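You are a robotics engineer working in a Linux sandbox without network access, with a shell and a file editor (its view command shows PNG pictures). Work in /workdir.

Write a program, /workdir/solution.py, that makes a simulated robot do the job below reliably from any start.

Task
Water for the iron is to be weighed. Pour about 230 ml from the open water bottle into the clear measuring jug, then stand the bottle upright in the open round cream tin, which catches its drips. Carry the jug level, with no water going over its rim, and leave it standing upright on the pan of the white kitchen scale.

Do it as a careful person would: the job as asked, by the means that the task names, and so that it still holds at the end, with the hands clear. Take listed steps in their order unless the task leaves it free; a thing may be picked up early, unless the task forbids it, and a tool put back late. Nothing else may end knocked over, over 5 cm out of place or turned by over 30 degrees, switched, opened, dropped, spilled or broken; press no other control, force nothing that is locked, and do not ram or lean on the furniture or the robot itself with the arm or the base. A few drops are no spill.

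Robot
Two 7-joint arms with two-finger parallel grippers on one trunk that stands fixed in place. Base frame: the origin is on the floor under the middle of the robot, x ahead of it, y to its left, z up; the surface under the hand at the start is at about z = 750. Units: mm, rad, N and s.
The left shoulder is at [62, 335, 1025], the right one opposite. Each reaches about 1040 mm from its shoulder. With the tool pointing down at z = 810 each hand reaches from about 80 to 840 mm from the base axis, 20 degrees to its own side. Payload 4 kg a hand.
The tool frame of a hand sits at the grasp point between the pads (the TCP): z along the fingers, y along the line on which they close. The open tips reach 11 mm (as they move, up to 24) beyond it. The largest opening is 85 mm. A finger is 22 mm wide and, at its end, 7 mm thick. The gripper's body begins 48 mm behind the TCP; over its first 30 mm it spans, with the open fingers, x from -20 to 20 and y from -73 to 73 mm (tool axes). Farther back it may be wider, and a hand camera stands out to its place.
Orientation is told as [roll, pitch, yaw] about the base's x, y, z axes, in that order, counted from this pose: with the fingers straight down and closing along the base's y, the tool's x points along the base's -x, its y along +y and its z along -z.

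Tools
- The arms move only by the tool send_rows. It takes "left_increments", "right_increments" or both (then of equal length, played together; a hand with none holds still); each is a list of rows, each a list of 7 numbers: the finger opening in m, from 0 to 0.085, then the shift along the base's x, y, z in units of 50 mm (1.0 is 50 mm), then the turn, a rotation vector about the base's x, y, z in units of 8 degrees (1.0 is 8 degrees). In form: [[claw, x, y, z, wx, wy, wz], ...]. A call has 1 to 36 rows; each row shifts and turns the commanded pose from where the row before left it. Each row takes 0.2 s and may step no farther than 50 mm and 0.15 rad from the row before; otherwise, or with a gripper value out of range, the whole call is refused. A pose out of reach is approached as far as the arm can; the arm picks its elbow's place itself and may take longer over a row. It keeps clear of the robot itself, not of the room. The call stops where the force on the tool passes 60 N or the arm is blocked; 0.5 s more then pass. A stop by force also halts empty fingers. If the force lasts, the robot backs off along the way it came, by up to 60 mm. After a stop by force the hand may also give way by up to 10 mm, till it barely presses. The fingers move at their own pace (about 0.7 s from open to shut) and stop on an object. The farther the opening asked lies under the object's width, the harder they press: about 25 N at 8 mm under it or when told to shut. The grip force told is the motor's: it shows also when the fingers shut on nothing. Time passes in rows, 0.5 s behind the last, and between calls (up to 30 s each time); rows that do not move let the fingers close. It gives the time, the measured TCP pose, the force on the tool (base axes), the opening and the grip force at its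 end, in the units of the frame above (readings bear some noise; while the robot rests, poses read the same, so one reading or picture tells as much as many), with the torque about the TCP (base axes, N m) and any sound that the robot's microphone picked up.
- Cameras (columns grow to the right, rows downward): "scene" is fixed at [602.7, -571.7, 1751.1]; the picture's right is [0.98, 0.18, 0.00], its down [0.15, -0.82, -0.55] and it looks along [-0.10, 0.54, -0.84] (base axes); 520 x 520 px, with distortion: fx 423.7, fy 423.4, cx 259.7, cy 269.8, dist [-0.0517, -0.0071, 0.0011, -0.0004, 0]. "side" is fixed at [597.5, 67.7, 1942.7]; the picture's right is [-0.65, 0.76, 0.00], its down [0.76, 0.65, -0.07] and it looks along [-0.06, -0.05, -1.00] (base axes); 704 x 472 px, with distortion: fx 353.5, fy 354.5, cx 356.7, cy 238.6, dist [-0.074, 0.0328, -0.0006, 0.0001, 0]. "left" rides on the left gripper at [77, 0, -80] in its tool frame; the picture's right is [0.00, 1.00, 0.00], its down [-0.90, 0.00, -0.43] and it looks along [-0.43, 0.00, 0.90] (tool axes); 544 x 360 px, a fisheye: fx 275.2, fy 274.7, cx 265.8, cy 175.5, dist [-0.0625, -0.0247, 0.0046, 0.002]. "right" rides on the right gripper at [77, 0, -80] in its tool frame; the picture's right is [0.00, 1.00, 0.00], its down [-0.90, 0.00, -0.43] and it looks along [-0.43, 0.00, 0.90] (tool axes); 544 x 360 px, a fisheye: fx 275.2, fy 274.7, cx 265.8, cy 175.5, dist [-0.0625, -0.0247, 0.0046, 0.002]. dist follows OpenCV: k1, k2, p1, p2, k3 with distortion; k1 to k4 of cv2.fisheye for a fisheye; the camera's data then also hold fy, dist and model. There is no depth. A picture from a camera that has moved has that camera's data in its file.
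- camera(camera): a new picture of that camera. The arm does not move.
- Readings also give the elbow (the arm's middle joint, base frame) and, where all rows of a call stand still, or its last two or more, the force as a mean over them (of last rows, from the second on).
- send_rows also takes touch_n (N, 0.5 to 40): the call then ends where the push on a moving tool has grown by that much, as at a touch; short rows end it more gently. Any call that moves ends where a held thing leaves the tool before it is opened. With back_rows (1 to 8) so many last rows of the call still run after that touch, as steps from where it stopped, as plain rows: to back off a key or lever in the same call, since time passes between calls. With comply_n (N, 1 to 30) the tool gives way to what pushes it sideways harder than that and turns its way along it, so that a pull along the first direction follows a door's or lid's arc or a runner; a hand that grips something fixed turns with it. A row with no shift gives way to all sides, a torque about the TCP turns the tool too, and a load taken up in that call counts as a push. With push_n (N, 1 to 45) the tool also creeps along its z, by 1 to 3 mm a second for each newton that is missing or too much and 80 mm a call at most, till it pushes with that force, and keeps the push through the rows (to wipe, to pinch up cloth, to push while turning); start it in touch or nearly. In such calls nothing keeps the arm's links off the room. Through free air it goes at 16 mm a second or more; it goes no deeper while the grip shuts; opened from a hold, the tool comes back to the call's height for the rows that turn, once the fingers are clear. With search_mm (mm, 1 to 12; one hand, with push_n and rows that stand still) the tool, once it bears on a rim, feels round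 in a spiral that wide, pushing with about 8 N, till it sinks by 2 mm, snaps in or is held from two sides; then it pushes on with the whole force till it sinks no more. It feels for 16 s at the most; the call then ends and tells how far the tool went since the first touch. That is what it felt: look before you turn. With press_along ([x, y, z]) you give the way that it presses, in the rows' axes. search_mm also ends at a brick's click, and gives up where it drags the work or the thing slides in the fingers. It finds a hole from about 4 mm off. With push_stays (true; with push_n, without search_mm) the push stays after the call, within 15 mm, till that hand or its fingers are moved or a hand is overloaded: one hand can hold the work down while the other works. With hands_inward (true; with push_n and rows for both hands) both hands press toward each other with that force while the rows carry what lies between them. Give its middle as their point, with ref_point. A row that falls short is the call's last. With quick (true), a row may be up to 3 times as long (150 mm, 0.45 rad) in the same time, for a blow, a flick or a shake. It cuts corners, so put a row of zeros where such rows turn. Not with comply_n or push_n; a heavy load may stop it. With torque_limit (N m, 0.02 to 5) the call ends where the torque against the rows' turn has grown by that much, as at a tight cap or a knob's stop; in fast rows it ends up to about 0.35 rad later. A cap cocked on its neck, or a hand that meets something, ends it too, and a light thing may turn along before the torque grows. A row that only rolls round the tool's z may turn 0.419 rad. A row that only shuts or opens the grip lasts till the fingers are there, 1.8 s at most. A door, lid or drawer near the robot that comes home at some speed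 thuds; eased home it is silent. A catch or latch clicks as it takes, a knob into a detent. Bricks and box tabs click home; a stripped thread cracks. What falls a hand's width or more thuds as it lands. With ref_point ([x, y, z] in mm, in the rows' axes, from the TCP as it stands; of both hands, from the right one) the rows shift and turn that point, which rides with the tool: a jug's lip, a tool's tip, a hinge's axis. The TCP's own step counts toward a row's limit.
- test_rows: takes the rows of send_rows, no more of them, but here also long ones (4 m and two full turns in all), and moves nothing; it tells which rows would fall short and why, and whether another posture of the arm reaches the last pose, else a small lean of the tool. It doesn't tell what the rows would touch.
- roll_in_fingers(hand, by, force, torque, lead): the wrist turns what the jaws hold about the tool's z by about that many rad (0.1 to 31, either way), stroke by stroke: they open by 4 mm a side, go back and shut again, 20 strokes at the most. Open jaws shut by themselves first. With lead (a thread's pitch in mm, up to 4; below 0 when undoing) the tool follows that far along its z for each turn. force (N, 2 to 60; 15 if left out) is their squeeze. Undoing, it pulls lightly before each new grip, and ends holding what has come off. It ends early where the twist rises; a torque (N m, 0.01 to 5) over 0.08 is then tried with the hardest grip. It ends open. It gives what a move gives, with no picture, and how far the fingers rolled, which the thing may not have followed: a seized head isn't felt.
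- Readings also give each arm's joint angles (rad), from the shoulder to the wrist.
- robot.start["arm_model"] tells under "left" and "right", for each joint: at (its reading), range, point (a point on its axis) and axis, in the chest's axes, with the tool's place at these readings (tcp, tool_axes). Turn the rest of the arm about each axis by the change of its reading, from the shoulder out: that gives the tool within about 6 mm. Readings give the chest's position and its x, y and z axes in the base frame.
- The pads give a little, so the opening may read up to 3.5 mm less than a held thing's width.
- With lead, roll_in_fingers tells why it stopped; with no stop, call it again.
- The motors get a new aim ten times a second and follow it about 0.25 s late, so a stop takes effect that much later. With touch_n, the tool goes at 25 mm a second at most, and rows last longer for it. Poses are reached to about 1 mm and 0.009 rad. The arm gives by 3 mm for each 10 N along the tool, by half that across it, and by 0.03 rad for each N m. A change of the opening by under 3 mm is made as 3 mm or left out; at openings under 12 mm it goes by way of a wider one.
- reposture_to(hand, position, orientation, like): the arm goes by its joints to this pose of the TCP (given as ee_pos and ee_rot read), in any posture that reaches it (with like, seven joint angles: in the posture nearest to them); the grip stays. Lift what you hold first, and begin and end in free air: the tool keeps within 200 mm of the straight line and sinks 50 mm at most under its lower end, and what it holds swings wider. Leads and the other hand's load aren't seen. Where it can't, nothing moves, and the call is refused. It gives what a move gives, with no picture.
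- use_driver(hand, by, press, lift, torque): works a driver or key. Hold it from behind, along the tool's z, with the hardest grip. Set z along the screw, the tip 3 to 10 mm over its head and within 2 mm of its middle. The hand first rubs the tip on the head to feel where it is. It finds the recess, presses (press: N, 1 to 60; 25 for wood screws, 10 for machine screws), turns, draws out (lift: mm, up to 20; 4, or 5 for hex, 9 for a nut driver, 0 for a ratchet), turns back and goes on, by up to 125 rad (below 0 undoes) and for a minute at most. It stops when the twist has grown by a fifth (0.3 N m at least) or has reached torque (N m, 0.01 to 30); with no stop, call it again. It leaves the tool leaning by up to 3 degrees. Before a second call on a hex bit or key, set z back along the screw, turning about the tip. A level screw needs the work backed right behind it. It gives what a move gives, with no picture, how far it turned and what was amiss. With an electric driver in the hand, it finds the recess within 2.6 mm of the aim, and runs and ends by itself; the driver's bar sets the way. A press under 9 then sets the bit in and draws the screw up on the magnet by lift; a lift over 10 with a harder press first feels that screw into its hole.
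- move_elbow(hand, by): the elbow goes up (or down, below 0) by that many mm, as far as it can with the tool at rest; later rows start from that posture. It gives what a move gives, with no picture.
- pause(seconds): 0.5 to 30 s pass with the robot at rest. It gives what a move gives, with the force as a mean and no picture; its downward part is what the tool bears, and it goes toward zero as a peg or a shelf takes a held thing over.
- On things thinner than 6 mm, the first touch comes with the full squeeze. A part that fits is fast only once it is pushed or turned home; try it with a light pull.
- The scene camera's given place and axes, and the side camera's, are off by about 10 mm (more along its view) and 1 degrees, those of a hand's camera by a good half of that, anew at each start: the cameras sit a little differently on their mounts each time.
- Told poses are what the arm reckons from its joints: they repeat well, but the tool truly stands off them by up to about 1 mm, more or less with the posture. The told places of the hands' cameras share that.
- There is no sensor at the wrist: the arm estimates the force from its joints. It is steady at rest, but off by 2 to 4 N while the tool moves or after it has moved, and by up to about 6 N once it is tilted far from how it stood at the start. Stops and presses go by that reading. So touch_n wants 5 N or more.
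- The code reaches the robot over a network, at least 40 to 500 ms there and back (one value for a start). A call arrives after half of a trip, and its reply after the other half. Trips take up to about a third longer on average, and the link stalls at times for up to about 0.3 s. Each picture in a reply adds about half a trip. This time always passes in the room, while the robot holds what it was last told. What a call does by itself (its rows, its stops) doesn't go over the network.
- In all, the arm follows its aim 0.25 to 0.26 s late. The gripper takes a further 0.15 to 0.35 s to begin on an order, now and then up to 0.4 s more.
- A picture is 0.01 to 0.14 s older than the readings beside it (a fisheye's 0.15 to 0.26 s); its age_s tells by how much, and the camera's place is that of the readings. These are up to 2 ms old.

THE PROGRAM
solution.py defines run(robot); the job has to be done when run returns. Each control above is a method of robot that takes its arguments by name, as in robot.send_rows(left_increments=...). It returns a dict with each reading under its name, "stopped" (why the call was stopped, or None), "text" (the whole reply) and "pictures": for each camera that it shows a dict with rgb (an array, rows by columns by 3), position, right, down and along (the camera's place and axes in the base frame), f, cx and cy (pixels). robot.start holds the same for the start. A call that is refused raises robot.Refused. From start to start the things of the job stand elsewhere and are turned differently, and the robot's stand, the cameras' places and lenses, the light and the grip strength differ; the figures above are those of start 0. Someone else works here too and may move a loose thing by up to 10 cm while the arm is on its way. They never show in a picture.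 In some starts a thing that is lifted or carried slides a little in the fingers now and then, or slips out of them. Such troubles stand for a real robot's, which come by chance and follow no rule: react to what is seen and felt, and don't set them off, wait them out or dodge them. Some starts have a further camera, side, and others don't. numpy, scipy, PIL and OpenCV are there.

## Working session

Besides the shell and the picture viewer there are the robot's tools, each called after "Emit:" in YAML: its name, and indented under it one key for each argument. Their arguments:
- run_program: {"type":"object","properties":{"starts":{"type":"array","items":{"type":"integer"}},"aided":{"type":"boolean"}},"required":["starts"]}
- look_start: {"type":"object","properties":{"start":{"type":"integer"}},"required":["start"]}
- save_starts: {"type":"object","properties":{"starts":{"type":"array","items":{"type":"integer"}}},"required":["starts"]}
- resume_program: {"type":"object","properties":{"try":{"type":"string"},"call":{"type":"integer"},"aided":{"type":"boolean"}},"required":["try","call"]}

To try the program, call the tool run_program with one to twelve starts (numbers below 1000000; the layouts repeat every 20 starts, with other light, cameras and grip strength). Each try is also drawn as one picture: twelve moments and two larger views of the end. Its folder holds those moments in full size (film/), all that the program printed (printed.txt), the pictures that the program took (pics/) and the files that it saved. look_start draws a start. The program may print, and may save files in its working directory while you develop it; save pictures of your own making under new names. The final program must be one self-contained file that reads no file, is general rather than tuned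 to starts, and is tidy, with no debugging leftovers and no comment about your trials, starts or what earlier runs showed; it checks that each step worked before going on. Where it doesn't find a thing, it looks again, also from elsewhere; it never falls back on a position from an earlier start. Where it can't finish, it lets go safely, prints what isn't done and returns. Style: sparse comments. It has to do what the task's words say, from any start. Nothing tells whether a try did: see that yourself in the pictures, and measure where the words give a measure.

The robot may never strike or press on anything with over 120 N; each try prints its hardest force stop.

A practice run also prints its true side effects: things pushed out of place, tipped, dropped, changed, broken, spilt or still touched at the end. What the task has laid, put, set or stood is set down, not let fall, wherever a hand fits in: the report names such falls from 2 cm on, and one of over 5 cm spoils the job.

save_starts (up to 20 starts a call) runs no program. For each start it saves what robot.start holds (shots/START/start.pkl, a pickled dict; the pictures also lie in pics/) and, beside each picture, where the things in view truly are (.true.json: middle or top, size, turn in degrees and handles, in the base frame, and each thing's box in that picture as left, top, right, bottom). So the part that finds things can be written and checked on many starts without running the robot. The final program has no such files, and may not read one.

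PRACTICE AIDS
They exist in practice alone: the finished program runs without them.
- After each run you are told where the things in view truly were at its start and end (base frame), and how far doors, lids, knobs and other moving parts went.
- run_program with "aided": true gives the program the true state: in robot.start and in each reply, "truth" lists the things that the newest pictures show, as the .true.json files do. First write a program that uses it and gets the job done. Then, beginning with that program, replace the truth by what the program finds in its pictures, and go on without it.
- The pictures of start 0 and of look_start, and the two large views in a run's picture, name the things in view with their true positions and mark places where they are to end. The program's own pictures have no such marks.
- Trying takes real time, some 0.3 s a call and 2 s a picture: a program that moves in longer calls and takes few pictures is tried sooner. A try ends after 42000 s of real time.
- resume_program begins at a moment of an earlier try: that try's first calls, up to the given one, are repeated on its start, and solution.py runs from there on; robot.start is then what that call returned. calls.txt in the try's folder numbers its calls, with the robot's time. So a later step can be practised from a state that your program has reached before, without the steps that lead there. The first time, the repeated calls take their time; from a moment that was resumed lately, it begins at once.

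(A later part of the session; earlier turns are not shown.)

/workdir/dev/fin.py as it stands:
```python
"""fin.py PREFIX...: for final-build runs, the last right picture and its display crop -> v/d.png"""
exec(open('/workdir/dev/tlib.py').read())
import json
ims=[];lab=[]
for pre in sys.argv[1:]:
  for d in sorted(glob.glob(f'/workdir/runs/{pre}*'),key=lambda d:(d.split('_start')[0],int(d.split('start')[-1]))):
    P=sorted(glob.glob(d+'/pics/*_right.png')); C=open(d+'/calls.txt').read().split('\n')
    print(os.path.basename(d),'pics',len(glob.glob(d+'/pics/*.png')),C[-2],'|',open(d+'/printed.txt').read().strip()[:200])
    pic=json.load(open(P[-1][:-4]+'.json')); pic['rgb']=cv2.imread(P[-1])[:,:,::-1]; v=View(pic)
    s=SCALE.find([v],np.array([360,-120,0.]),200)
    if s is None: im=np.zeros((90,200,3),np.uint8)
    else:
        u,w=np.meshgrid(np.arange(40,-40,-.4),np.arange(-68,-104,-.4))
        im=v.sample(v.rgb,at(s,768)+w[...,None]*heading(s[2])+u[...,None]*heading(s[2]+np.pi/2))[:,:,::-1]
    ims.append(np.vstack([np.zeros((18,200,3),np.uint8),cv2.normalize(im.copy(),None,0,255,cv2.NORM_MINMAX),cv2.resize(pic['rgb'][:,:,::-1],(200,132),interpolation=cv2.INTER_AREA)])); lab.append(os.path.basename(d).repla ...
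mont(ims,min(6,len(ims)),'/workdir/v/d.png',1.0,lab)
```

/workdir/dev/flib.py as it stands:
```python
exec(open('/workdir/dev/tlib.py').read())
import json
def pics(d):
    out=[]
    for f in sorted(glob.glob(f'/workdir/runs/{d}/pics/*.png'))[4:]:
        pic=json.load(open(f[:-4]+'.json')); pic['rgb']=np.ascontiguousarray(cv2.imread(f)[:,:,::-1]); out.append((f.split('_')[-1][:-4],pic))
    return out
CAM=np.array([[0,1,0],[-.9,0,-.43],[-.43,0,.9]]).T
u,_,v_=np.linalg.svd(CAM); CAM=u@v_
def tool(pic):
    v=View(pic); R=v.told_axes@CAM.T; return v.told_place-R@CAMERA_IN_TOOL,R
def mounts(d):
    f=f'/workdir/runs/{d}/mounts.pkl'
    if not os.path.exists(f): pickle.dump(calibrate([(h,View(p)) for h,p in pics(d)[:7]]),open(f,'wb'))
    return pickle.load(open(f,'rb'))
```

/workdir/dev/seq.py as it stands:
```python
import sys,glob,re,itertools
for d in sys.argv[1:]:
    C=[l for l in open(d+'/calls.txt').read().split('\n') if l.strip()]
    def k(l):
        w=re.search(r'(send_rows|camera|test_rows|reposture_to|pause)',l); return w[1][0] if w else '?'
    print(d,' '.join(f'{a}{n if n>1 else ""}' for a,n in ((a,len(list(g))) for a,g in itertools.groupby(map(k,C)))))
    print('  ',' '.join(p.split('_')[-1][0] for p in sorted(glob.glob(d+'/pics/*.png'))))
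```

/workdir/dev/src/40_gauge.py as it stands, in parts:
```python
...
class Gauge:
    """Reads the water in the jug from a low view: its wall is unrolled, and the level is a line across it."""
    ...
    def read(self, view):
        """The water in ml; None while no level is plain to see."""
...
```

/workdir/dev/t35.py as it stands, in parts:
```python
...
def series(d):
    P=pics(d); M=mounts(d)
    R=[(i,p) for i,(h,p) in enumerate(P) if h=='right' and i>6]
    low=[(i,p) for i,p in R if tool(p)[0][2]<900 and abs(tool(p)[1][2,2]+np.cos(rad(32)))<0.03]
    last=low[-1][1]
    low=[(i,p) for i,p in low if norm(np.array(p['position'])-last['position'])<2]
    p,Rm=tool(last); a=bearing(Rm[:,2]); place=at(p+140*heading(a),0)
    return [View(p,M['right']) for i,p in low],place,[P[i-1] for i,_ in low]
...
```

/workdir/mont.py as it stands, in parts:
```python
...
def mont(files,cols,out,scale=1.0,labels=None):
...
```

Emit:
run_program:
  starts: [1003,1026,1050,1072,1093,1114,1137,1159,1164,1195,1216,1238]

```text
start 1003: the program ran to its end; ended at 218 s after 109 calls; force stops 0; side effects: none; picture: runs/034_start1003/film.png
truly, at the start (base frame, mm): water bottle middle [539.0, -14.0, 856.0], turned -106.0 degrees; measuring jug middle [310.0, 108.0, 822.0], turned 106.0 degrees; button tin top [926.0, 88.0, 754.0], turned -58.0 degrees; kitchen scale pan top [328.0, -220.0, 768.0], turned -90.0 degrees; lid middle [620.0, 150.0, 756.0], turned -90.0 degrees; kitchen scale middle [310.0, -220.0, 759.0], turned -90.0 degrees
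truly, at the end (base frame, mm): water bottle middle [904.0, 95.0, 860.0], turned -31.0 degrees; measuring jug middle [323.0, -207.0, 840.0], turned 104.0 degrees; button tin top [926.0, 88.0, 754.0], turned -58.0 degrees; kitchen scale pan top [328.0, -220.0, 768.0], turned -90.0 degrees; kitchen scale tare button middle [224.0, -275.0, 769.0], slid to -0.0 (shut 0.0, open 2.0); kitchen scale middle [310.0, -220.0, 759.0], turned -90.0 degrees
truly, parts that move: kitchen scale tare button slides from 0 (shut) to 2 (open) mm: -0 at the start, -0 to -0 on the way, -0 at the end; iron steam knob turns from 0 (shut) to 90 (open) degrees: 0 at the start, 0 to 0 on the way, 0 at the end; iron filler flap turns from 0 (shut) to 100 (open) degrees: -0 at the start, -0 to -0 on the way, -0 at the end; iron spray button slides from 0 (shut) to 5 (open) mm: -0 at the start, -0 to -0 on the way, -0 at the end
Done, with about 221 ml in the jug.

start 1026: the program ran to its end; ended at 233 s after 126 calls; force stops 0; side effects: none; picture: runs/034_start1026/film.png
truly, at the start (base frame, mm): water bottle middle [597.0, 62.0, 856.0], turned -8.0 degrees; measuring jug middle [339.0, 167.0, 822.0], turned 19.0 degrees; button tin top [969.0, 133.0, 754.0], turned -52.0 degrees; kitchen scale pan top [378.0, -170.0, 768.0], turned -90.0 degrees; kitchen scale middle [360.0, -170.0, 759.0], turned -90.0 degrees
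truly, at the end (base frame, mm): water bottle middle [955.0, 138.0, 860.0], turned 63.0 degrees; measuring jug middle [392.0, -167.0, 840.0], turned 10.0 degrees; button tin top [969.0, 133.0, 754.0], turned -52.0 degrees; kitchen scale pan top [378.0, -170.0, 768.0], turned -90.0 degrees; kitchen scale middle [360.0, -170.0, 759.0], turned -90.0 degrees; kitchen scale tare button middle [274.0, -225.0, 769.0], slid to -0.0 (shut 0.0, open 2.0); top dotted square middle [616.0, -143.0, 755.0], its own corners [[478.0, -56.0, 754.0], [510.0, -257.0, 755.0], [750.0, -232.0, 755.0], [729.0, -25.0, 753.0]], 100% lying open; dotted square middle [617.0, -145.0, 754.0], its own corners [[480.0, -57.0, 753.0], [510.0, -261.0, 754.0], [751.0, -237.0, 754.0], [728.0, -26.0, 752.0]], 100% lying open; dotted square middle [616.0, -148.0, 752.0], its own corners [[479.0, -57.0, 751.0], [508.0, -271.0, 752.0], [748.0, -240.0, 751.0], [727.0, -26.0, 751.0]], 100% lying open; dotted square middle [615.0, -137.0, 753.0], its own corners [[494.0, -35.0, 752.0], [513.0, -263.0, 754.0], [750.0, -238.0, 753.0], [703.0, -14.0, 752.0]], 100% lying open; dotted square middle [617.0, -147.0, 753.0], its own corners [[479.0, -55.0, 751.0], [510.0, -267.0, 753.0], [752.0, -241.0, 753.0], [728.0, -25.0, 751.0]], 100% lying open; dotted square middle [615.0, -138.0, 752.0], its own corners [[494.0, -34.0, 751.0], [517.0, -269.0, 752.0], [753.0, -238.0, 752.0], [698.0, -11.0, 751.0]], 100% lying open; dotted square middle [616.0, -147.0, 750.0], its own corners [[481.0, -54.0, 750.0], [506.0, -269.0, 750.0], [751.0, -242.0, 750.0], [726.0, -24.0, 750.0]], 100% lying open; dotted square middle [615.0, -134.0, 751.0], its own corners [[493.0, -30.0, 750.0], [516.0, -265.0, 751.0], [752.0, -233.0, 751.0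], [701.0, -8.0, 750.0]], 100% lying open; iron filler flap middle [486.0, -579.0, 840.0], turned to -0.0 degrees (shut 0.0, open 100.0)
truly, parts that move: kitchen scale tare button slides from 0 (shut) to 2 (open) mm: -0 at the start, -0 to -0 on the way, -0 at the end; iron filler flap turns from 0 (shut) to 100 (open) degrees: -0 at the start, -0 to -0 on the way, -0 at the end; iron steam knob turns from 0 (shut) to 90 (open) degrees: 0 at the start, 0 to 0 on the way, 0 at the end
Done, with about 240 ml in the jug.

start 1050: the program ran to its end; ended at 233 s after 130 calls; force stops 0; side effects: none; picture: runs/034_start1050/film.png
truly, at the start (base frame, mm): water bottle middle [551.0, 196.0, 856.0], turned 9.0 degrees; measuring jug middle [340.0, 255.0, 822.0], turned 65.0 degrees; button tin top [1013.0, 297.0, 754.0], turned -131.0 degrees; kitchen scale pan top [328.0, -20.0, 768.0], turned -90.0 degrees; kitchen scale middle [310.0, -20.0, 759.0], turned -90.0 degrees; kitchen scale tare button middle [224.0, -75.0, 769.0], slid to -0.0 (shut 0.0, open 2.0); top dotted square middle [566.0, 7.0, 755.0], its own corners [[428.0, 94.0, 754.0], [460.0, -107.0, 755.0], [700.0, -82.0, 755.0], [679.0, 125.0, 753.0]], 100% lying open; dotted square middle [565.0, 13.0, 753.0], its own corners [[444.0, 115.0, 752.0], [463.0, -113.0, 754.0], [700.0, -88.0, 753.0], [653.0, 136.0, 752.0]], 100% lying open; dotted square middle [567.0, 5.0, 754.0], its own corners [[430.0, 93.0, 753.0], [460.0, -111.0, 754.0], [701.0, -87.0, 754.0], [678.0, 124.0, 752.0]], 100% lying open; dotted square middle [565.0, 12.0, 752.0], its own corners [[444.0, 116.0, 751.0], [467.0, -119.0, 752.0], [703.0, -88.0, 752.0], [648.0, 139.0, 751.0]], 100%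 lying open; dotted square middle [567.0, 3.0, 753.0], its own corners [[429.0, 95.0, 751.0], [460.0, -117.0, 753.0], [702.0, -91.0, 753.0], [678.0, 125.0, 751.0]], 100% lying open; dotted square middle [566.0, 2.0, 752.0], its own corners [[429.0, 93.0, 751.0], [458.0, -121.0, 752.0], [698.0, -90.0, 751.0], [677.0, 124.0, 751.0]], 100% lying open; dotted square middle [565.0, 16.0, 751.0], its own corners [[443.0, 120.0, 750.0], [466.0, -115.0, 751.0], [702.0, -83.0, 751.0], [651.0, 142.0, 750.0]], 100% lying open; dotted square middle [566.0, 3.0, 750.0], its own corners [[431.0, 96.0, 750.0], [457.0, -119.0, 750.0], [701.0, -92.0, 750.0], [676.0, 126.0, 750.0]], 100% lying open
truly, at the end (base frame, mm): water bottle middle [985.0, 299.0, 860.0], turned 99.0 degrees; measuring jug middle [334.0, -7.0, 840.0], turned 61.0 degrees; button tin top [1013.0, 297.0, 754.0], turned -131.0 degrees; kitchen scale pan top [328.0, -20.0, 768.0], turned -90.0 degrees; kitchen scale middle [310.0, -20.0, 759.0], turned -90.0 degrees; kitchen scale tare button middle [224.0, -75.0, 769.0], slid to -0.0 (shut 0.0, open 2.0); top dotted square middle [566.0, 7.0, 755.0], its own corners [[428.0, 94.0, 754.0], [460.0, -107.0, 755.0], [700.0, -82.0, 755.0], [679.0, 125.0, 753.0]], 100% lying open; dotted square middle [567.0, 5.0, 754.0], its own corners [[430.0, 93.0, 753.0], [460.0, -111.0, 754.0], [701.0, -87.0, 754.0], [678.0, 124.0, 752.0]], 100% lying open; dotted square middle [565.0, 13.0, 753.0], its own corners [[444.0, 115.0, 752.0], [463.0, -113.0, 754.0], [700.0, -88.0, 753.0], [653.0, 136.0, 752.0]], 100% lying open; dotted square middle [567.0, 3.0, 753.0], its own corners [[429.0, 95.0, 751.0], [460.0, -117.0, 753.0], [702.0, -91.0, 753.0], [678.0, 125.0, 751.0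]], 100% lying open; dotted square middle [566.0, 2.0, 752.0], its own corners [[429.0, 93.0, 751.0], [458.0, -121.0, 752.0], [698.0, -90.0, 751.0], [677.0, 124.0, 751.0]], 100% lying open; dotted square middle [565.0, 12.0, 752.0], its own corners [[444.0, 116.0, 751.0], [467.0, -119.0, 752.0], [703.0, -88.0, 752.0], [648.0, 139.0, 751.0]], 100% lying open; dotted square middle [566.0, 3.0, 750.0], its own corners [[431.0, 96.0, 750.0], [457.0, -119.0, 750.0], [701.0, -92.0, 750.0], [676.0, 126.0, 750.0]], 100% lying open; dotted square middle [565.0, 16.0, 751.0], its own corners [[443.0, 120.0, 750.0], [466.0, -115.0, 751.0], [702.0, -83.0, 751.0], [651.0, 142.0, 750.0]], 100% lying open; lid middle [620.0, 350.0, 756.0], turned -90.0 degrees
truly, parts that move: kitchen scale tare button slides from 0 (shut) to 2 (open) mm: -0 at the start, -0 to -0 on the way, -0 at the end; iron filler flap turns from 0 (shut) to 100 (open) degrees: -0 at the start, -0 to -0 on the way, -0 at the end; iron steam knob turns from 0 (shut) to 90 (open) degrees: 0 at the start, 0 to 0 on the way, 0 at the end; iron spray button slides from 0 (shut) to 5 (open) mm: -0 at the start, -0 to -0 on the way, -0 at the end; iron steam button slides from 0 (shut) to 5 (open) mm: -0 at the start, -0 to -0 on the way, -0 at the end; iron heat dial turns from 0 (shut) to 270 (open) degrees: 0 at the start, 0 to 0 on the way, 0 at the end
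Done, with about 230 ml in the jug.

start 1072: the program ran to its end; ended at 216 s after 116 calls; force stops 0; side effects: none; picture: runs/034_start1072/film.png
truly, at the start (base frame, mm): water bottle middle [627.0, 125.0, 856.0], turned -60.0 degrees; measuring jug middle [399.0, 171.0, 822.0], turned -28.0 degrees; button tin top [838.0, 169.0, 754.0], turned -76.0 degrees; kitchen scale pan top [328.0, -120.0, 768.0], turned -90.0 degrees; kitchen scale middle [310.0, -120.0, 759.0], turned -90.0 degrees; kitchen scale tare button middle [224.0, -175.0, 769.0], slid to -0.0 (shut 0.0, open 2.0); top dotted square middle [566.0, -93.0, 755.0], its own corners [[428.0, -6.0, 754.0], [460.0, -207.0, 755.0], [700.0, -182.0, 755.0], [679.0, 25.0, 753.0]], 100% lying open; dotted square middle [565.0, -87.0, 753.0], its own corners [[444.0, 15.0, 752.0], [463.0, -213.0, 754.0], [700.0, -188.0, 753.0], [653.0, 36.0, 752.0]], 100% lying open; dotted square middle [567.0, -95.0, 754.0], its own corners [[430.0, -7.0, 753.0], [460.0, -211.0, 754.0], [701.0, -187.0, 754.0], [678.0, 24.0, 752.0]], 100% lying open; dotted square middle [565.0, -88.0, 752.0], its own corners [[444.0, 16.0, 751.0], [467.0, -219.0, 752.0], [703.0, -188.0, 752.0], [648.0, 39.0, 751.0]], 100% lying open; dotted square middle [567.0, -97.0, 753.0], its own corners [[429.0, -5.0, 751.0], [460.0, -217.0, 753.0], [702.0, -191.0, 753.0], [678.0, 25.0, 751.0]], 100% lying open; dotted square middle [566.0, -98.0, 752.0], its own corners [[429.0, -7.0, 751.0], [458.0, -221.0, 752.0], [698.0, -190.0, 751.0], [677.0, 24.0, 751.0]], 100% lying open; dotted square middle [565.0, -84.0, 751.0], its own corners [[443.0, 20.0, 750.0], [466.0, -215.0, 751.0], [702.0, -183.0, 751.0], [651.0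, 42.0, 750.0]], 100% lying open; dotted square middle [566.0, -97.0, 750.0], its own corners [[431.0, -4.0, 750.0], [456.0, -219.0, 750.0], [701.0, -192.0, 750.0], [676.0, 26.0, 750.0]], 100% lying open
truly, at the end (base frame, mm): water bottle middle [829.0, 171.0, 860.0], turned 16.0 degrees; measuring jug middle [338.0, -126.0, 840.0], turned -26.0 degrees; button tin top [838.0, 169.0, 754.0], turned -76.0 degrees; kitchen scale pan top [328.0, -120.0, 768.0], turned -90.0 degrees; kitchen scale tare button middle [224.0, -175.0, 769.0], slid to -0.0 (shut 0.0, open 2.0); kitchen scale middle [310.0, -120.0, 759.0], turned -90.0 degrees; lid middle [620.0, 250.0, 756.0], turned -90.0 degrees
truly, parts that move: kitchen scale tare button slides from 0 (shut) to 2 (open) mm: -0 at the start, -0 to -0 on the way, -0 at the end; iron filler flap turns from 0 (shut) to 100 (open) degrees: -0 at the start, -0 to -0 on the way, -0 at the end; iron steam knob turns from 0 (shut) to 90 (open) degrees: 0 at the start, 0 to 0 on the way, 0 at the end; iron spray button slides from 0 (shut) to 5 (open) mm: -0 at the start, -0 to -0 on the way, -0 at the end
Done, with about 238 ml in the jug.

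start 1093: the program ran to its end; ended at 201 s after 107 calls; force stops 0; side effects: none; picture: runs/034_start1093/film.png
truly, at the start (base frame, mm): water bottle middle [586.0, 62.0, 856.0], turned -13.0 degrees; measuring jug middle [450.0, 98.0, 822.0], turned -75.0 degrees; button tin top [940.0, 118.0, 754.0], turned -85.0 degrees; kitchen scale pan top [378.0, -170.0, 768.0], turned -90.0 degrees; kitchen scale middle [360.0, -170.0, 759.0], turned -90.0 degrees; kitchen scale tare button middle [274.0, -225.0, 769.0], slid to -0.0 (shut 0.0, open 2.0)
truly, at the end (base frame, mm): water bottle middle [932.0, 123.0, 860.0], turned 90.0 degrees; measuring jug middle [380.0, -185.0, 840.0], turned -75.0 degrees; button tin top [940.0, 118.0, 754.0], turned -85.0 degrees; kitchen scale pan top [378.0, -170.0, 768.0], turned -90.0 degrees; kitchen scale tare button middle [274.0, -225.0, 769.0], slid to -0.0 (shut 0.0, open 2.0); kitchen scale middle [360.0, -170.0, 759.0], turned -90.0 degrees
truly, parts that move: kitchen scale tare button slides from 0 (shut) to 2 (open) mm: -0 at the start, -0 to -0 on the way, -0 at the end; iron filler flap turns from 0 (shut) to 100 (open) degrees: -0 at the start, -0 to -0 on the way, -0 at the end
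Done, with about 231 ml in the jug.

start 1114: the program ran to its end; ended at 207 s after 107 calls; force stops 0; side effects: none; picture: runs/034_start1114/film.png
truly, at the start (base frame, mm): water bottle middle [541.0, 142.0, 856.0], turned -109.0 degrees; measuring jug middle [392.0, 110.0, 822.0], turned 96.0 degrees; button tin top [846.0, 105.0, 754.0], turned 161.0 degrees; kitchen scale pan top [328.0, -220.0, 768.0], turned -90.0 degrees; kitchen scale middle [310.0, -220.0, 759.0], turned -90.0 degrees; kitchen scale tare button middle [224.0, -275.0, 769.0], slid to -0.0 (shut 0.0, open 2.0)
truly, at the end (base frame, mm): water bottle middle [840.0, 110.0, 860.0], turned -36.0 degrees; measuring jug middle [325.0, -208.0, 840.0], turned 95.0 degrees; button tin top [846.0, 105.0, 754.0], turned 161.0 degrees; kitchen scale pan top [328.0, -220.0, 768.0], turned -90.0 degrees; kitchen scale tare button middle [224.0, -275.0, 769.0], slid to -0.0 (shut 0.0, open 2.0); kitchen scale middle [310.0, -220.0, 759.0], turned -90.0 degrees
truly, parts that move: kitchen scale tare button slides from 0 (shut) to 2 (open) mm: -0 at the start, -0 to -0 on the way, -0 at the end; iron steam knob turns from 0 (shut) to 90 (open) degrees: 0 at the start, 0 to 0 on the way, 0 at the end; iron filler flap turns from 0 (shut) to 100 (open) degrees: -0 at the start, -0 to -0 on the way, -0 at the end; iron spray button slides from 0 (shut) to 5 (open) mm: -0 at the start, -0 to -0 on the way, -0 at the end
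Done, with about 223 ml in the jug.

start 1137: the program ran to its end; ended at 254 s after 117 calls; force stops 0; side effects: none; picture: runs/034_start1137/film.png
truly, at the start (base frame, mm): water bottle middle [577.0, 89.0, 856.0], turned -137.0 degrees; measuring jug middle [411.0, 156.0, 822.0], turned -63.0 degrees; button tin top [957.0, 131.0, 754.0], turned 54.0 degrees; kitchen scale pan top [328.0, -170.0, 768.0], turned -90.0 degrees; kitchen scale middle [310.0, -170.0, 759.0], turned -90.0 degrees; top dotted square middle [566.0, -143.0, 755.0], its own corners [[428.0, -56.0, 754.0], [460.0, -257.0, 755.0], [700.0, -232.0, 755.0], [679.0, -25.0, 753.0]], 100% lying open; dotted square middle [567.0, -145.0, 754.0], its own corners [[430.0, -57.0, 753.0], [460.0, -261.0, 754.0], [701.0, -237.0, 754.0], [678.0, -26.0, 752.0]], 100% lying open; dotted square middle [565.0, -137.0, 753.0], its own corners [[444.0, -35.0, 752.0], [463.0, -263.0, 754.0], [700.0, -238.0, 753.0], [653.0, -14.0, 752.0]], 100% lying open; dotted square middle [565.0, -138.0, 752.0], its own corners [[444.0, -34.0, 751.0], [467.0, -269.0, 752.0], [703.0, -238.0, 752.0], [648.0, -11.0, 751.0]], 100% lying open; dotted square middle [567.0, -147.0, 753.0], its own corners [[429.0, -55.0, 751.0], [460.0, -267.0, 753.0], [702.0, -241.0, 753.0], [678.0, -25.0, 751.0]], 100% lying open; dotted square middle [566.0, -148.0, 752.0], its own corners [[429.0, -57.0, 751.0], [458.0, -271.0, 752.0], [698.0, -240.0, 751.0], [677.0, -26.0, 751.0]], 100% lying open; dotted square middle [565.0, -134.0, 751.0], its own corners [[443.0, -30.0, 750.0], [466.0, -265.0, 751.0], [702.0, -233.0, 751.0], [651.0, -8.0, 750.0]], 100% lying open; kitchen scale tare button middle [224.0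, -225.0, 769.0], slid to -0.0 (shut 0.0, open 2.0)
truly, at the end (base frame, mm): water bottle middle [948.0, 135.0, 860.0], turned -57.0 degrees; measuring jug middle [336.0, -183.0, 840.0], turned -65.0 degrees; button tin top [957.0, 131.0, 754.0], turned 54.0 degrees; kitchen scale pan top [328.0, -170.0, 768.0], turned -90.0 degrees; kitchen scale tare button middle [224.0, -225.0, 769.0], slid to -0.0 (shut 0.0, open 2.0); kitchen scale middle [310.0, -170.0, 759.0], turned -90.0 degrees; lid middle [620.0, 200.0, 756.0], turned -90.0 degrees
truly, parts that move: kitchen scale tare button slides from 0 (shut) to 2 (open) mm: -0 at the start, -0 to -0 on the way, -0 at the end; iron steam knob turns from 0 (shut) to 90 (open) degrees: 0 at the start, 0 to 0 on the way, 0 at the end; iron filler flap turns from 0 (shut) to 100 (open) degrees: -0 at the start, -0 to -0 on the way, -0 at the end; iron spray button slides from 0 (shut) to 5 (open) mm: -0 at the start, -0 to -0 on the way, -0 at the end
Done, with about 227 ml in the jug.

start 1159: the program ran to its end; ended at 201 s after 107 calls; force stops 0; side effects: none; picture: runs/034_start1159/film.png
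truly, at the start (base frame, mm): water bottle middle [752.0, 42.0, 856.0], turned 136.0 degrees; measuring jug middle [502.0, 111.0, 822.0], turned -136.0 degrees; button tin top [972.0, 149.0, 754.0], turned -127.0 degrees; kitchen scale pan top [428.0, -170.0, 768.0], turned -90.0 degrees; kitchen scale middle [410.0, -170.0, 759.0], turned -90.0 degrees; kitchen scale tare button middle [324.0, -225.0, 769.0], slid to -0.0 (shut 0.0, open 2.0); top dotted square middle [666.0, -143.0, 755.0], its own corners [[528.0, -56.0, 754.0], [560.0, -257.0, 755.0], [800.0, -232.0, 755.0], [779.0, -25.0, 753.0]], 100% lying open; dotted square middle [665.0, -137.0, 753.0], its own corners [[544.0, -35.0, 752.0], [563.0, -263.0, 754.0], [800.0, -238.0, 753.0], [753.0, -14.0, 752.0]], 100% lying open; dotted square middle [667.0, -145.0, 754.0], its own corners [[530.0, -57.0, 753.0], [560.0, -261.0, 754.0], [801.0, -237.0, 754.0], [778.0, -26.0, 752.0]], 100% lying open; dotted square middle [665.0, -138.0, 752.0], its own corners [[544.0, -34.0, 751.0], [567.0, -269.0, 752.0], [803.0, -238.0, 752.0], [748.0, -11.0, 751.0]], 100% lying open; dotted square middle [667.0, -147.0, 753.0], its own corners [[529.0, -55.0, 751.0], [560.0, -267.0, 753.0], [802.0, -241.0, 753.0], [778.0, -25.0, 751.0]], 100% lying open; dotted square middle [666.0, -148.0, 752.0], its own corners [[529.0, -57.0, 751.0], [558.0, -271.0, 752.0], [798.0, -240.0, 751.0], [777.0, -26.0, 751.0]], 100% lying open; dotted square middle [665.0, -134.0, 751.0], its own corners [[543.0, -30.0, 750.0], [566.0, -265.0, 751.0], [802.0, -233.0, 751.0], [751.0, -8.0, 750.0]], 100% lying open
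truly, at the end (base frame, mm): water bottle middle [967.0, 154.0, 860.0], turned -146.0 degrees; measuring jug middle [415.0, -180.0, 840.0], turned -136.0 degrees; button tin top [972.0, 149.0, 754.0], turned -127.0 degrees; kitchen scale pan top [428.0, -170.0, 768.0], turned -90.0 degrees; kitchen scale middle [410.0, -170.0, 759.0], turned -90.0 degrees; kitchen scale tare button middle [324.0, -225.0, 769.0], slid to -0.0 (shut 0.0, open 2.0)
truly, parts that move: kitchen scale tare button slides from 0 (shut) to 2 (open) mm: -0 at the start, -0 to -0 on the way, -0 at the end
Done, with about 230 ml in the jug.

start 1164: the program ran to its end; ended at 213 s after 107 calls; force stops 0; side effects: none; picture: runs/034_start1164/film.png
truly, at the start (base frame, mm): water bottle middle [502.0, 124.0, 856.0], turned -170.0 degrees; measuring jug middle [306.0, 129.0, 822.0], turned 158.0 degrees; button tin top [912.0, 82.0, 754.0], turned -28.0 degrees; kitchen scale pan top [328.0, -220.0, 768.0], turned -90.0 degrees; lid middle [620.0, 150.0, 756.0], turned -90.0 degrees
truly, at the end (base frame, mm): water bottle middle [903.0, 84.0, 860.0], turned -92.0 degrees; measuring jug middle [315.0, -215.0, 840.0], turned 159.0 degrees; button tin top [912.0, 82.0, 754.0], turned -28.0 degrees; kitchen scale pan top [328.0, -220.0, 768.0], turned -90.0 degrees; kitchen scale tare button middle [224.0, -275.0, 769.0], slid to -0.0 (shut 0.0, open 2.0); kitchen scale middle [310.0, -220.0, 759.0], turned -90.0 degrees
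truly, parts that move: kitchen scale tare button slides from 0 (shut) to 2 (open) mm: -0 at the start, -0 to -0 on the way, -0 at the end; iron steam knob turns from 0 (shut) to 90 (open) degrees: 0 at the start, 0 to 0 on the way, 0 at the end; iron filler flap turns from 0 (shut) to 100 (open) degrees: -0 at the start, -0 to -0 on the way, -0 at the end
Done, with about 224 ml in the jug.

start 1195: the program ran to its end; ended at 219 s after 110 calls; force stops 0; side effects: none; picture: runs/034_start1195/film.png
truly, at the start (base frame, mm): water bottle middle [583.0, 162.0, 856.0], turned 77.0 degrees; measuring jug middle [330.0, 13.0, 822.0], turned 12.0 degrees; button tin top [891.0, 85.0, 754.0], turned -37.0 degrees; kitchen scale pan top [378.0, -220.0, 768.0], turned -90.0 degrees; kitchen scale middle [360.0, -220.0, 759.0], turned -90.0 degrees; lid middle [670.0, 150.0, 756.0], turned -90.0 degrees; kitchen scale tare button middle [274.0, -275.0, 769.0], slid to -0.0 (shut 0.0, open 2.0)
truly, at the end (base frame, mm): water bottle middle [880.0, 93.0, 860.0], turned 149.0 degrees; measuring jug middle [393.0, -218.0, 840.0], turned 13.0 degrees; button tin top [891.0, 85.0, 754.0], turned -37.0 degrees; kitchen scale pan top [378.0, -220.0, 768.0], turned -90.0 degrees; kitchen scale middle [360.0, -220.0, 759.0], turned -90.0 degrees; kitchen scale tare button middle [274.0, -275.0, 769.0], slid to -0.0 (shut 0.0, open 2.0); top dotted square middle [616.0, -193.0, 755.0], its own corners [[478.0, -106.0, 754.0], [510.0, -307.0, 755.0], [750.0, -282.0, 755.0], [729.0, -75.0, 753.0]], 100% lying open; dotted square middle [617.0, -195.0, 754.0], its own corners [[480.0, -107.0, 753.0], [510.0, -311.0, 754.0], [751.0, -287.0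, 754.0], [728.0, -76.0, 752.0]], 100% lying open; dotted square middle [616.0, -198.0, 752.0], its own corners [[479.0, -107.0, 751.0], [508.0, -321.0, 752.0], [748.0, -290.0, 751.0], [727.0, -76.0, 751.0]], 100% lying open; dotted square middle [615.0, -187.0, 753.0], its own corners [[494.0, -85.0, 752.0], [513.0, -313.0, 754.0], [750.0, -288.0, 753.0], [703.0, -64.0, 752.0]], 100% lying open; dotted square middle [617.0, -197.0, 753.0], its own corners [[479.0, -105.0, 751.0], [510.0, -317.0, 753.0], [752.0, -291.0, 753.0], [728.0, -75.0, 751.0]], 100% lying open; dotted square middle [615.0, -188.0, 752.0], its own corners [[494.0, -84.0, 751.0], [517.0, -319.0, 752.0], [753.0, -288.0, 752.0], [698.0, -61.0, 751.0]], 100% lying open; dotted square middle [616.0, -197.0, 750.0], its own corners [[481.0, -104.0, 750.0], [506.0, -319.0, 750.0], [751.0, -292.0, 750.0], [726.0, -74.0, 750.0]], 100% lying open; dotted square middle [615.0, -184.0, 751.0], its own corners [[493.0, -80.0, 750.0], [516.0, -315.0, 751.0], [752.0, -283.0, 751.0], [701.0, -58.0, 750.0]], 100% lying open; iron filler flap middle [486.0, -629.0, 840.0], turned to -0.0 degrees (shut 0.0, open 100.0)
truly, parts that move: kitchen scale tare button slides from 0 (shut) to 2 (open) mm: -0 at the start, -0 to -0 on the way, -0 at the end; iron steam knob turns from 0 (shut) to 90 (open) degrees: 0 at the start, 0 to 0 on the way, 0 at the end; iron filler flap turns from 0 (shut) to 100 (open) degrees: -0 at the start, -0 to -0 on the way, -0 at the end; iron spray button slides from 0 (shut) to 5 (open) mm: -0 at the start, -0 to -0 on the way, -0 at the end
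Done, with about 233 ml in the jug.

start 1216: the program ran to its end; ended at 219 s after 110 calls; force stops 0; side effects: none; picture: runs/034_start1216/film.png
truly, at the start (base frame, mm): water bottle middle [538.0, 184.0, 856.0], turned -62.0 degrees; measuring jug middle [367.0, 156.0, 822.0], turned 179.0 degrees; button tin top [981.0, 209.0, 754.0], turned 174.0 degrees; kitchen scale pan top [428.0, -120.0, 768.0], turned -90.0 degrees; kitchen scale middle [410.0, -120.0, 759.0], turned -90.0 degrees; kitchen scale tare button middle [324.0, -175.0, 769.0], slid to -0.0 (shut 0.0, open 2.0); top dotted square middle [666.0, -93.0, 755.0], its own corners [[528.0, -6.0, 754.0], [560.0, -207.0, 755.0], [800.0, -182.0, 755.0], [779.0, 25.0, 753.0]], 100% lying open; dotted square middle [665.0, -87.0, 753.0], its own corners [[544.0, 15.0, 752.0], [563.0, -213.0, 754.0], [800.0, -188.0, 753.0], [753.0, 36.0, 752.0]], 100% lying open; dotted square middle [667.0, -95.0, 754.0], its own corners [[530.0, -7.0, 753.0], [560.0, -211.0, 754.0], [801.0, -187.0, 754.0], [778.0, 24.0, 752.0]], 100% lying open; dotted square middle [665.0, -88.0, 752.0], its own corners [[544.0, 16.0, 751.0], [567.0, -219.0, 752.0], [803.0, -188.0, 752.0], [748.0, 39.0, 751.0]], 100% lying open; dotted square middle [667.0, -97.0, 753.0], its own corners [[529.0, -5.0, 751.0], [560.0, -217.0, 753.0], [802.0, -191.0, 753.0], [778.0, 25.0, 751.0]], 100% lying open; dotted square middle [666.0, -98.0, 752.0], its own corners [[529.0, -7.0, 751.0], [558.0, -221.0, 752.0], [798.0, -190.0, 751.0], [777.0, 24.0, 751.0]], 100% lying open; dotted square middle [665.0, -84.0, 751.0], its own corners [[543.0, 20.0, 750.0], [566.0, -215.0, 751.0], [802.0, -183.0, 751.0], [751.0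, 42.0, 750.0]], 100% lying open; dotted square middle [666.0, -97.0, 750.0], its own corners [[531.0, -4.0, 750.0], [556.0, -219.0, 750.0], [801.0, -192.0, 750.0], [776.0, 26.0, 750.0]], 100% lying open
truly, at the end (base frame, mm): water bottle middle [965.0, 211.0, 860.0], turned 9.0 degrees; measuring jug middle [412.0, -122.0, 840.0], turned -176.0 degrees; button tin top [981.0, 209.0, 754.0], turned 174.0 degrees; kitchen scale pan top [428.0, -120.0, 768.0], turned -90.0 degrees; kitchen scale middle [410.0, -120.0, 759.0], turned -90.0 degrees; kitchen scale tare button middle [324.0, -175.0, 769.0], slid to -0.0 (shut 0.0, open 2.0); top dotted square middle [666.0, -93.0, 755.0], its own corners [[528.0, -6.0, 754.0], [560.0, -207.0, 755.0], [800.0, -182.0, 755.0], [779.0, 25.0, 753.0]], 100% lying open; dotted square middle [667.0, -95.0, 754.0], its own corners [[530.0, -7.0, 753.0], [560.0, -211.0, 754.0], [801.0, -187.0, 754.0], [778.0, 24.0, 752.0]], 100% lying open; dotted square middle [666.0, -98.0, 752.0], its own corners [[529.0, -7.0, 751.0], [558.0, -221.0, 752.0], [798.0, -190.0, 751.0], [777.0, 24.0, 751.0]], 100% lying open; dotted square middle [665.0, -87.0, 753.0], its own corners [[544.0, 15.0, 752.0], [563.0, -213.0, 754.0], [800.0, -188.0, 753.0], [753.0, 36.0, 752.0]], 100% lying open; dotted square middle [667.0, -97.0, 753.0], its own corners [[529.0, -5.0, 751.0], [560.0, -217.0, 753.0], [802.0, -191.0, 753.0], [778.0, 25.0, 751.0]], 100% lying open; dotted square middle [665.0, -88.0, 752.0], its own corners [[544.0, 16.0, 751.0], [567.0, -219.0, 752.0], [803.0, -188.0, 752.0], [748.0, 39.0, 751.0]], 100% lying open; dotted square middle [666.0, -97.0, 750.0], its own corners [[531.0, -4.0, 750.0], [556.0, -219.0, 750.0], [801.0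, -192.0, 750.0], [776.0, 26.0, 750.0]], 100% lying open; dotted square middle [665.0, -84.0, 751.0], its own corners [[543.0, 20.0, 750.0], [566.0, -215.0, 751.0], [802.0, -183.0, 751.0], [751.0, 42.0, 750.0]], 100% lying open; iron filler flap middle [536.0, -529.0, 840.0], turned to -0.0 degrees (shut 0.0, open 100.0)
truly, parts that move: kitchen scale tare button slides from 0 (shut) to 2 (open) mm: -0 at the start, -0 to -0 on the way, -0 at the end; iron filler flap turns from 0 (shut) to 100 (open) degrees: -0 at the start, -0 to -0 on the way, -0 at the end; iron steam knob turns from 0 (shut) to 90 (open) degrees: 0 at the start, 0 to 0 on the way, 0 at the end; iron spray button slides from 0 (shut) to 5 (open) mm: -0 at the start, -0 to -0 on the way, -0 at the end
Done, with about 227 ml in the jug.

start 1238: the program ran to its end; ended at 222 s after 127 calls; force stops 0; side effects: none; picture: runs/034_start1238/film.png
truly, at the start (base frame, mm): water bottle middle [649.0, 169.0, 856.0], turned -84.0 degrees; measuring jug middle [401.0, 170.0, 822.0], turned 120.0 degrees; button tin top [970.0, 177.0, 754.0], turned 145.0 degrees; kitchen scale pan top [378.0, -120.0, 768.0], turned -90.0 degrees; kitchen scale middle [360.0, -120.0, 759.0], turned -90.0 degrees; kitchen scale tare button middle [274.0, -175.0, 769.0], slid to -0.0 (shut 0.0, open 2.0)
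truly, at the end (base frame, mm): water bottle middle [957.0, 181.0, 860.0], turned 2.0 degrees; measuring jug middle [371.0, -108.0, 840.0], turned 117.0 degrees; button tin top [970.0, 177.0, 754.0], turned 145.0 degrees; kitchen scale pan top [378.0, -120.0, 768.0], turned -90.0 degrees; kitchen scale tare button middle [274.0, -175.0, 769.0], slid to -0.0 (shut 0.0, open 2.0); kitchen scale middle [360.0, -120.0, 759.0], turned -90.0 degrees; lid middle [670.0, 250.0, 756.0], turned -90.0 degrees
truly, parts that move: kitchen scale tare button slides from 0 (shut) to 2 (open) mm: -0 at the start, -0 to -0 on the way, -0 at the end; iron filler flap turns from 0 (shut) to 100 (open) degrees: -0 at the start, -0 to -0 on the way, -0 at the end; iron steam knob turns from 0 (shut) to 90 (open) degrees: 0 at the start, 0 to 0 on the way, 0 at the end; iron spray button slides from 0 (shut) to 5 (open) mm: -0 at the start, -0 to -0 on the way, -0 at the end; iron steam button slides from 0 (shut) to 5 (open) mm: -0 at the start, -0 to -0 on the way, -0 at the end
Done, with about 220 ml in the jug.
```

```bash
cd /workdir/dev; cmp ../solution.py final_v4.py && echo same; python3 fin.py 034; for d in $(ls -d /workdir/runs/034_*); do python3 seq.py $d | tail -1 | tr -d ' ' | sed "s|^|$(basename $d) |"; done
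```

```text
same
034_start1003 pics 42 109 217.6 s send_rows | Done, with about 221 ml in the jug.
034_start1026 pics 46 126 232.5 s send_rows | Done, with about 240 ml in the jug.
034_start1050 pics 48 130 233.1 s send_rows | Done, with about 230 ml in the jug.
034_start1072 pics 47 116 216.3 s send_rows | Done, with about 238 ml in the jug.
034_start1093 pics 42 107 201.4 s send_rows | Done, with about 231 ml in the jug.
034_start1114 pics 42 107 207.2 s send_rows | Done, with about 223 ml in the jug.
034_start1137 pics 47 117 254.2 s send_rows | Done, with about 227 ml in the jug.
034_start1159 pics 42 107 201.3 s send_rows | Done, with about 230 ml in the jug.
034_start1164 pics 42 107 213.0 s send_rows | Done, with about 224 ml in the jug.
034_start1195 pics 42 110 218.9 s send_rows | Done, with about 233 ml in the jug.
034_start1216 pics 42 110 218.7 s send_rows | Done, with about 227 ml in the jug.
034_start1238 pics 48 127 221.8 s send_rows | Done, with about 220 ml in the jug.
034_start1003 lrssrlllrrrllllrllrrlrlrlrlrrrrrllrlrrrrrr
034_start1026 lrssrlllrrrllllrrrrrllrrlrlrlrlrrrrrllrlrrrrrr
034_start1050 lrssrlllrrrllllllllllrllrrlrlrlrlrrrrrllrlrrrrrr
034_start1072 lrssrlllrrrllllrllrrlrlrlrlrrrrlrrrrrllrlrrrrrr
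034_start1093 lrssrlllrrrllllrllrrlrlrlrlrrrrrllrlrrrrrr
034_start1114 lrssrlllrrrllllrllrrlrlrlrlrrrrrllrlrrrrrr
034_start1137 lrssrlllrrrllllrllrrlrlrlrlrrrrlrrrrrllrlrrrrrr
034_start1159 lrssrlllrrrllllrllrrlrlrlrlrrrrrllrlrrrrrr
034_start1164 lrssrlllrrrllllrllrrlrlrlrlrrrrrllrlrrrrrr
034_start1195 lrssrlllrrrllllrllrrlrlrlrlrrrrrllrlrrrrrr
034_start1216 lrssrlllrrrllllrllrrlrlrlrlrrrrrllrlrrrrrr
034_start1238 lrssrlllrrrllllrllrrrrllrrlrlrlrlrrrrrllrlrrrrrr
```

View /workdir/v/d.png

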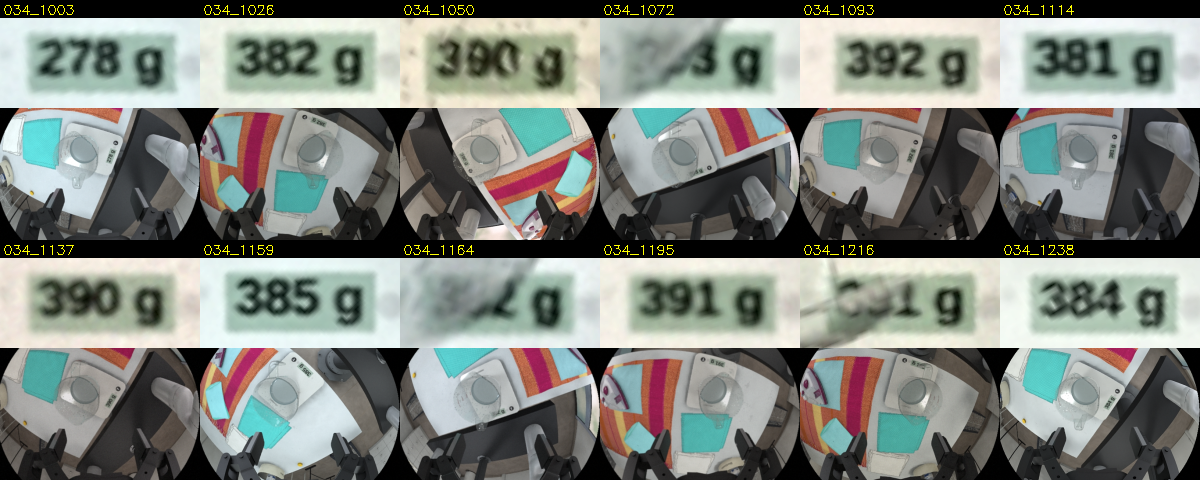

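```bash
cd /workdir/dev; cat > t40.py <<'EOF'
__name__='x'
exec(open('t35.py').read())
d='034_start1003'
V,place,_=series(d)
g=Gauge(V[0],place,True); print([g.read(v) for v in V[2:]])
P=pics(d)
last=P[-1][1]['rgb'][:,:,::-1]
ims=[V[i].rgb[:,:,::-1].copy() for i in (0,-3,-1)]+[P[i][1]['rgb'][:,:,::-1].copy() for i in (-3,-2,-1)]
mont(ims,3,'/workdir/v/a.png',1.0,['empty','-3','-1','a','b','c'])
EOF
python3 t40.py; tail -12 /workdir/runs/034_start1003/calls.txt | tr '\n' ';'
```

```text
[np.float64(47.15136393444779), np.float64(95.79884162578372), np.float64(152.0470744267763), np.float64(217.30229582272003), np.float64(217.45856601096295), np.float64(223.87793109581466), np.float64(221.53341752458138)]
98 190.9 s send_rows;99 198.0 s send_rows;100 199.7 s send_rows;101 203.1 s send_rows;102 203.3 s camera;103 207.2 s send_rows;104 208.5 s send_rows;105 209.6 s send_rows;106 212.6 s send_rows;107 215.5 s send_rows;108 215.7 s camera;109 217.6 s send_rows;
```

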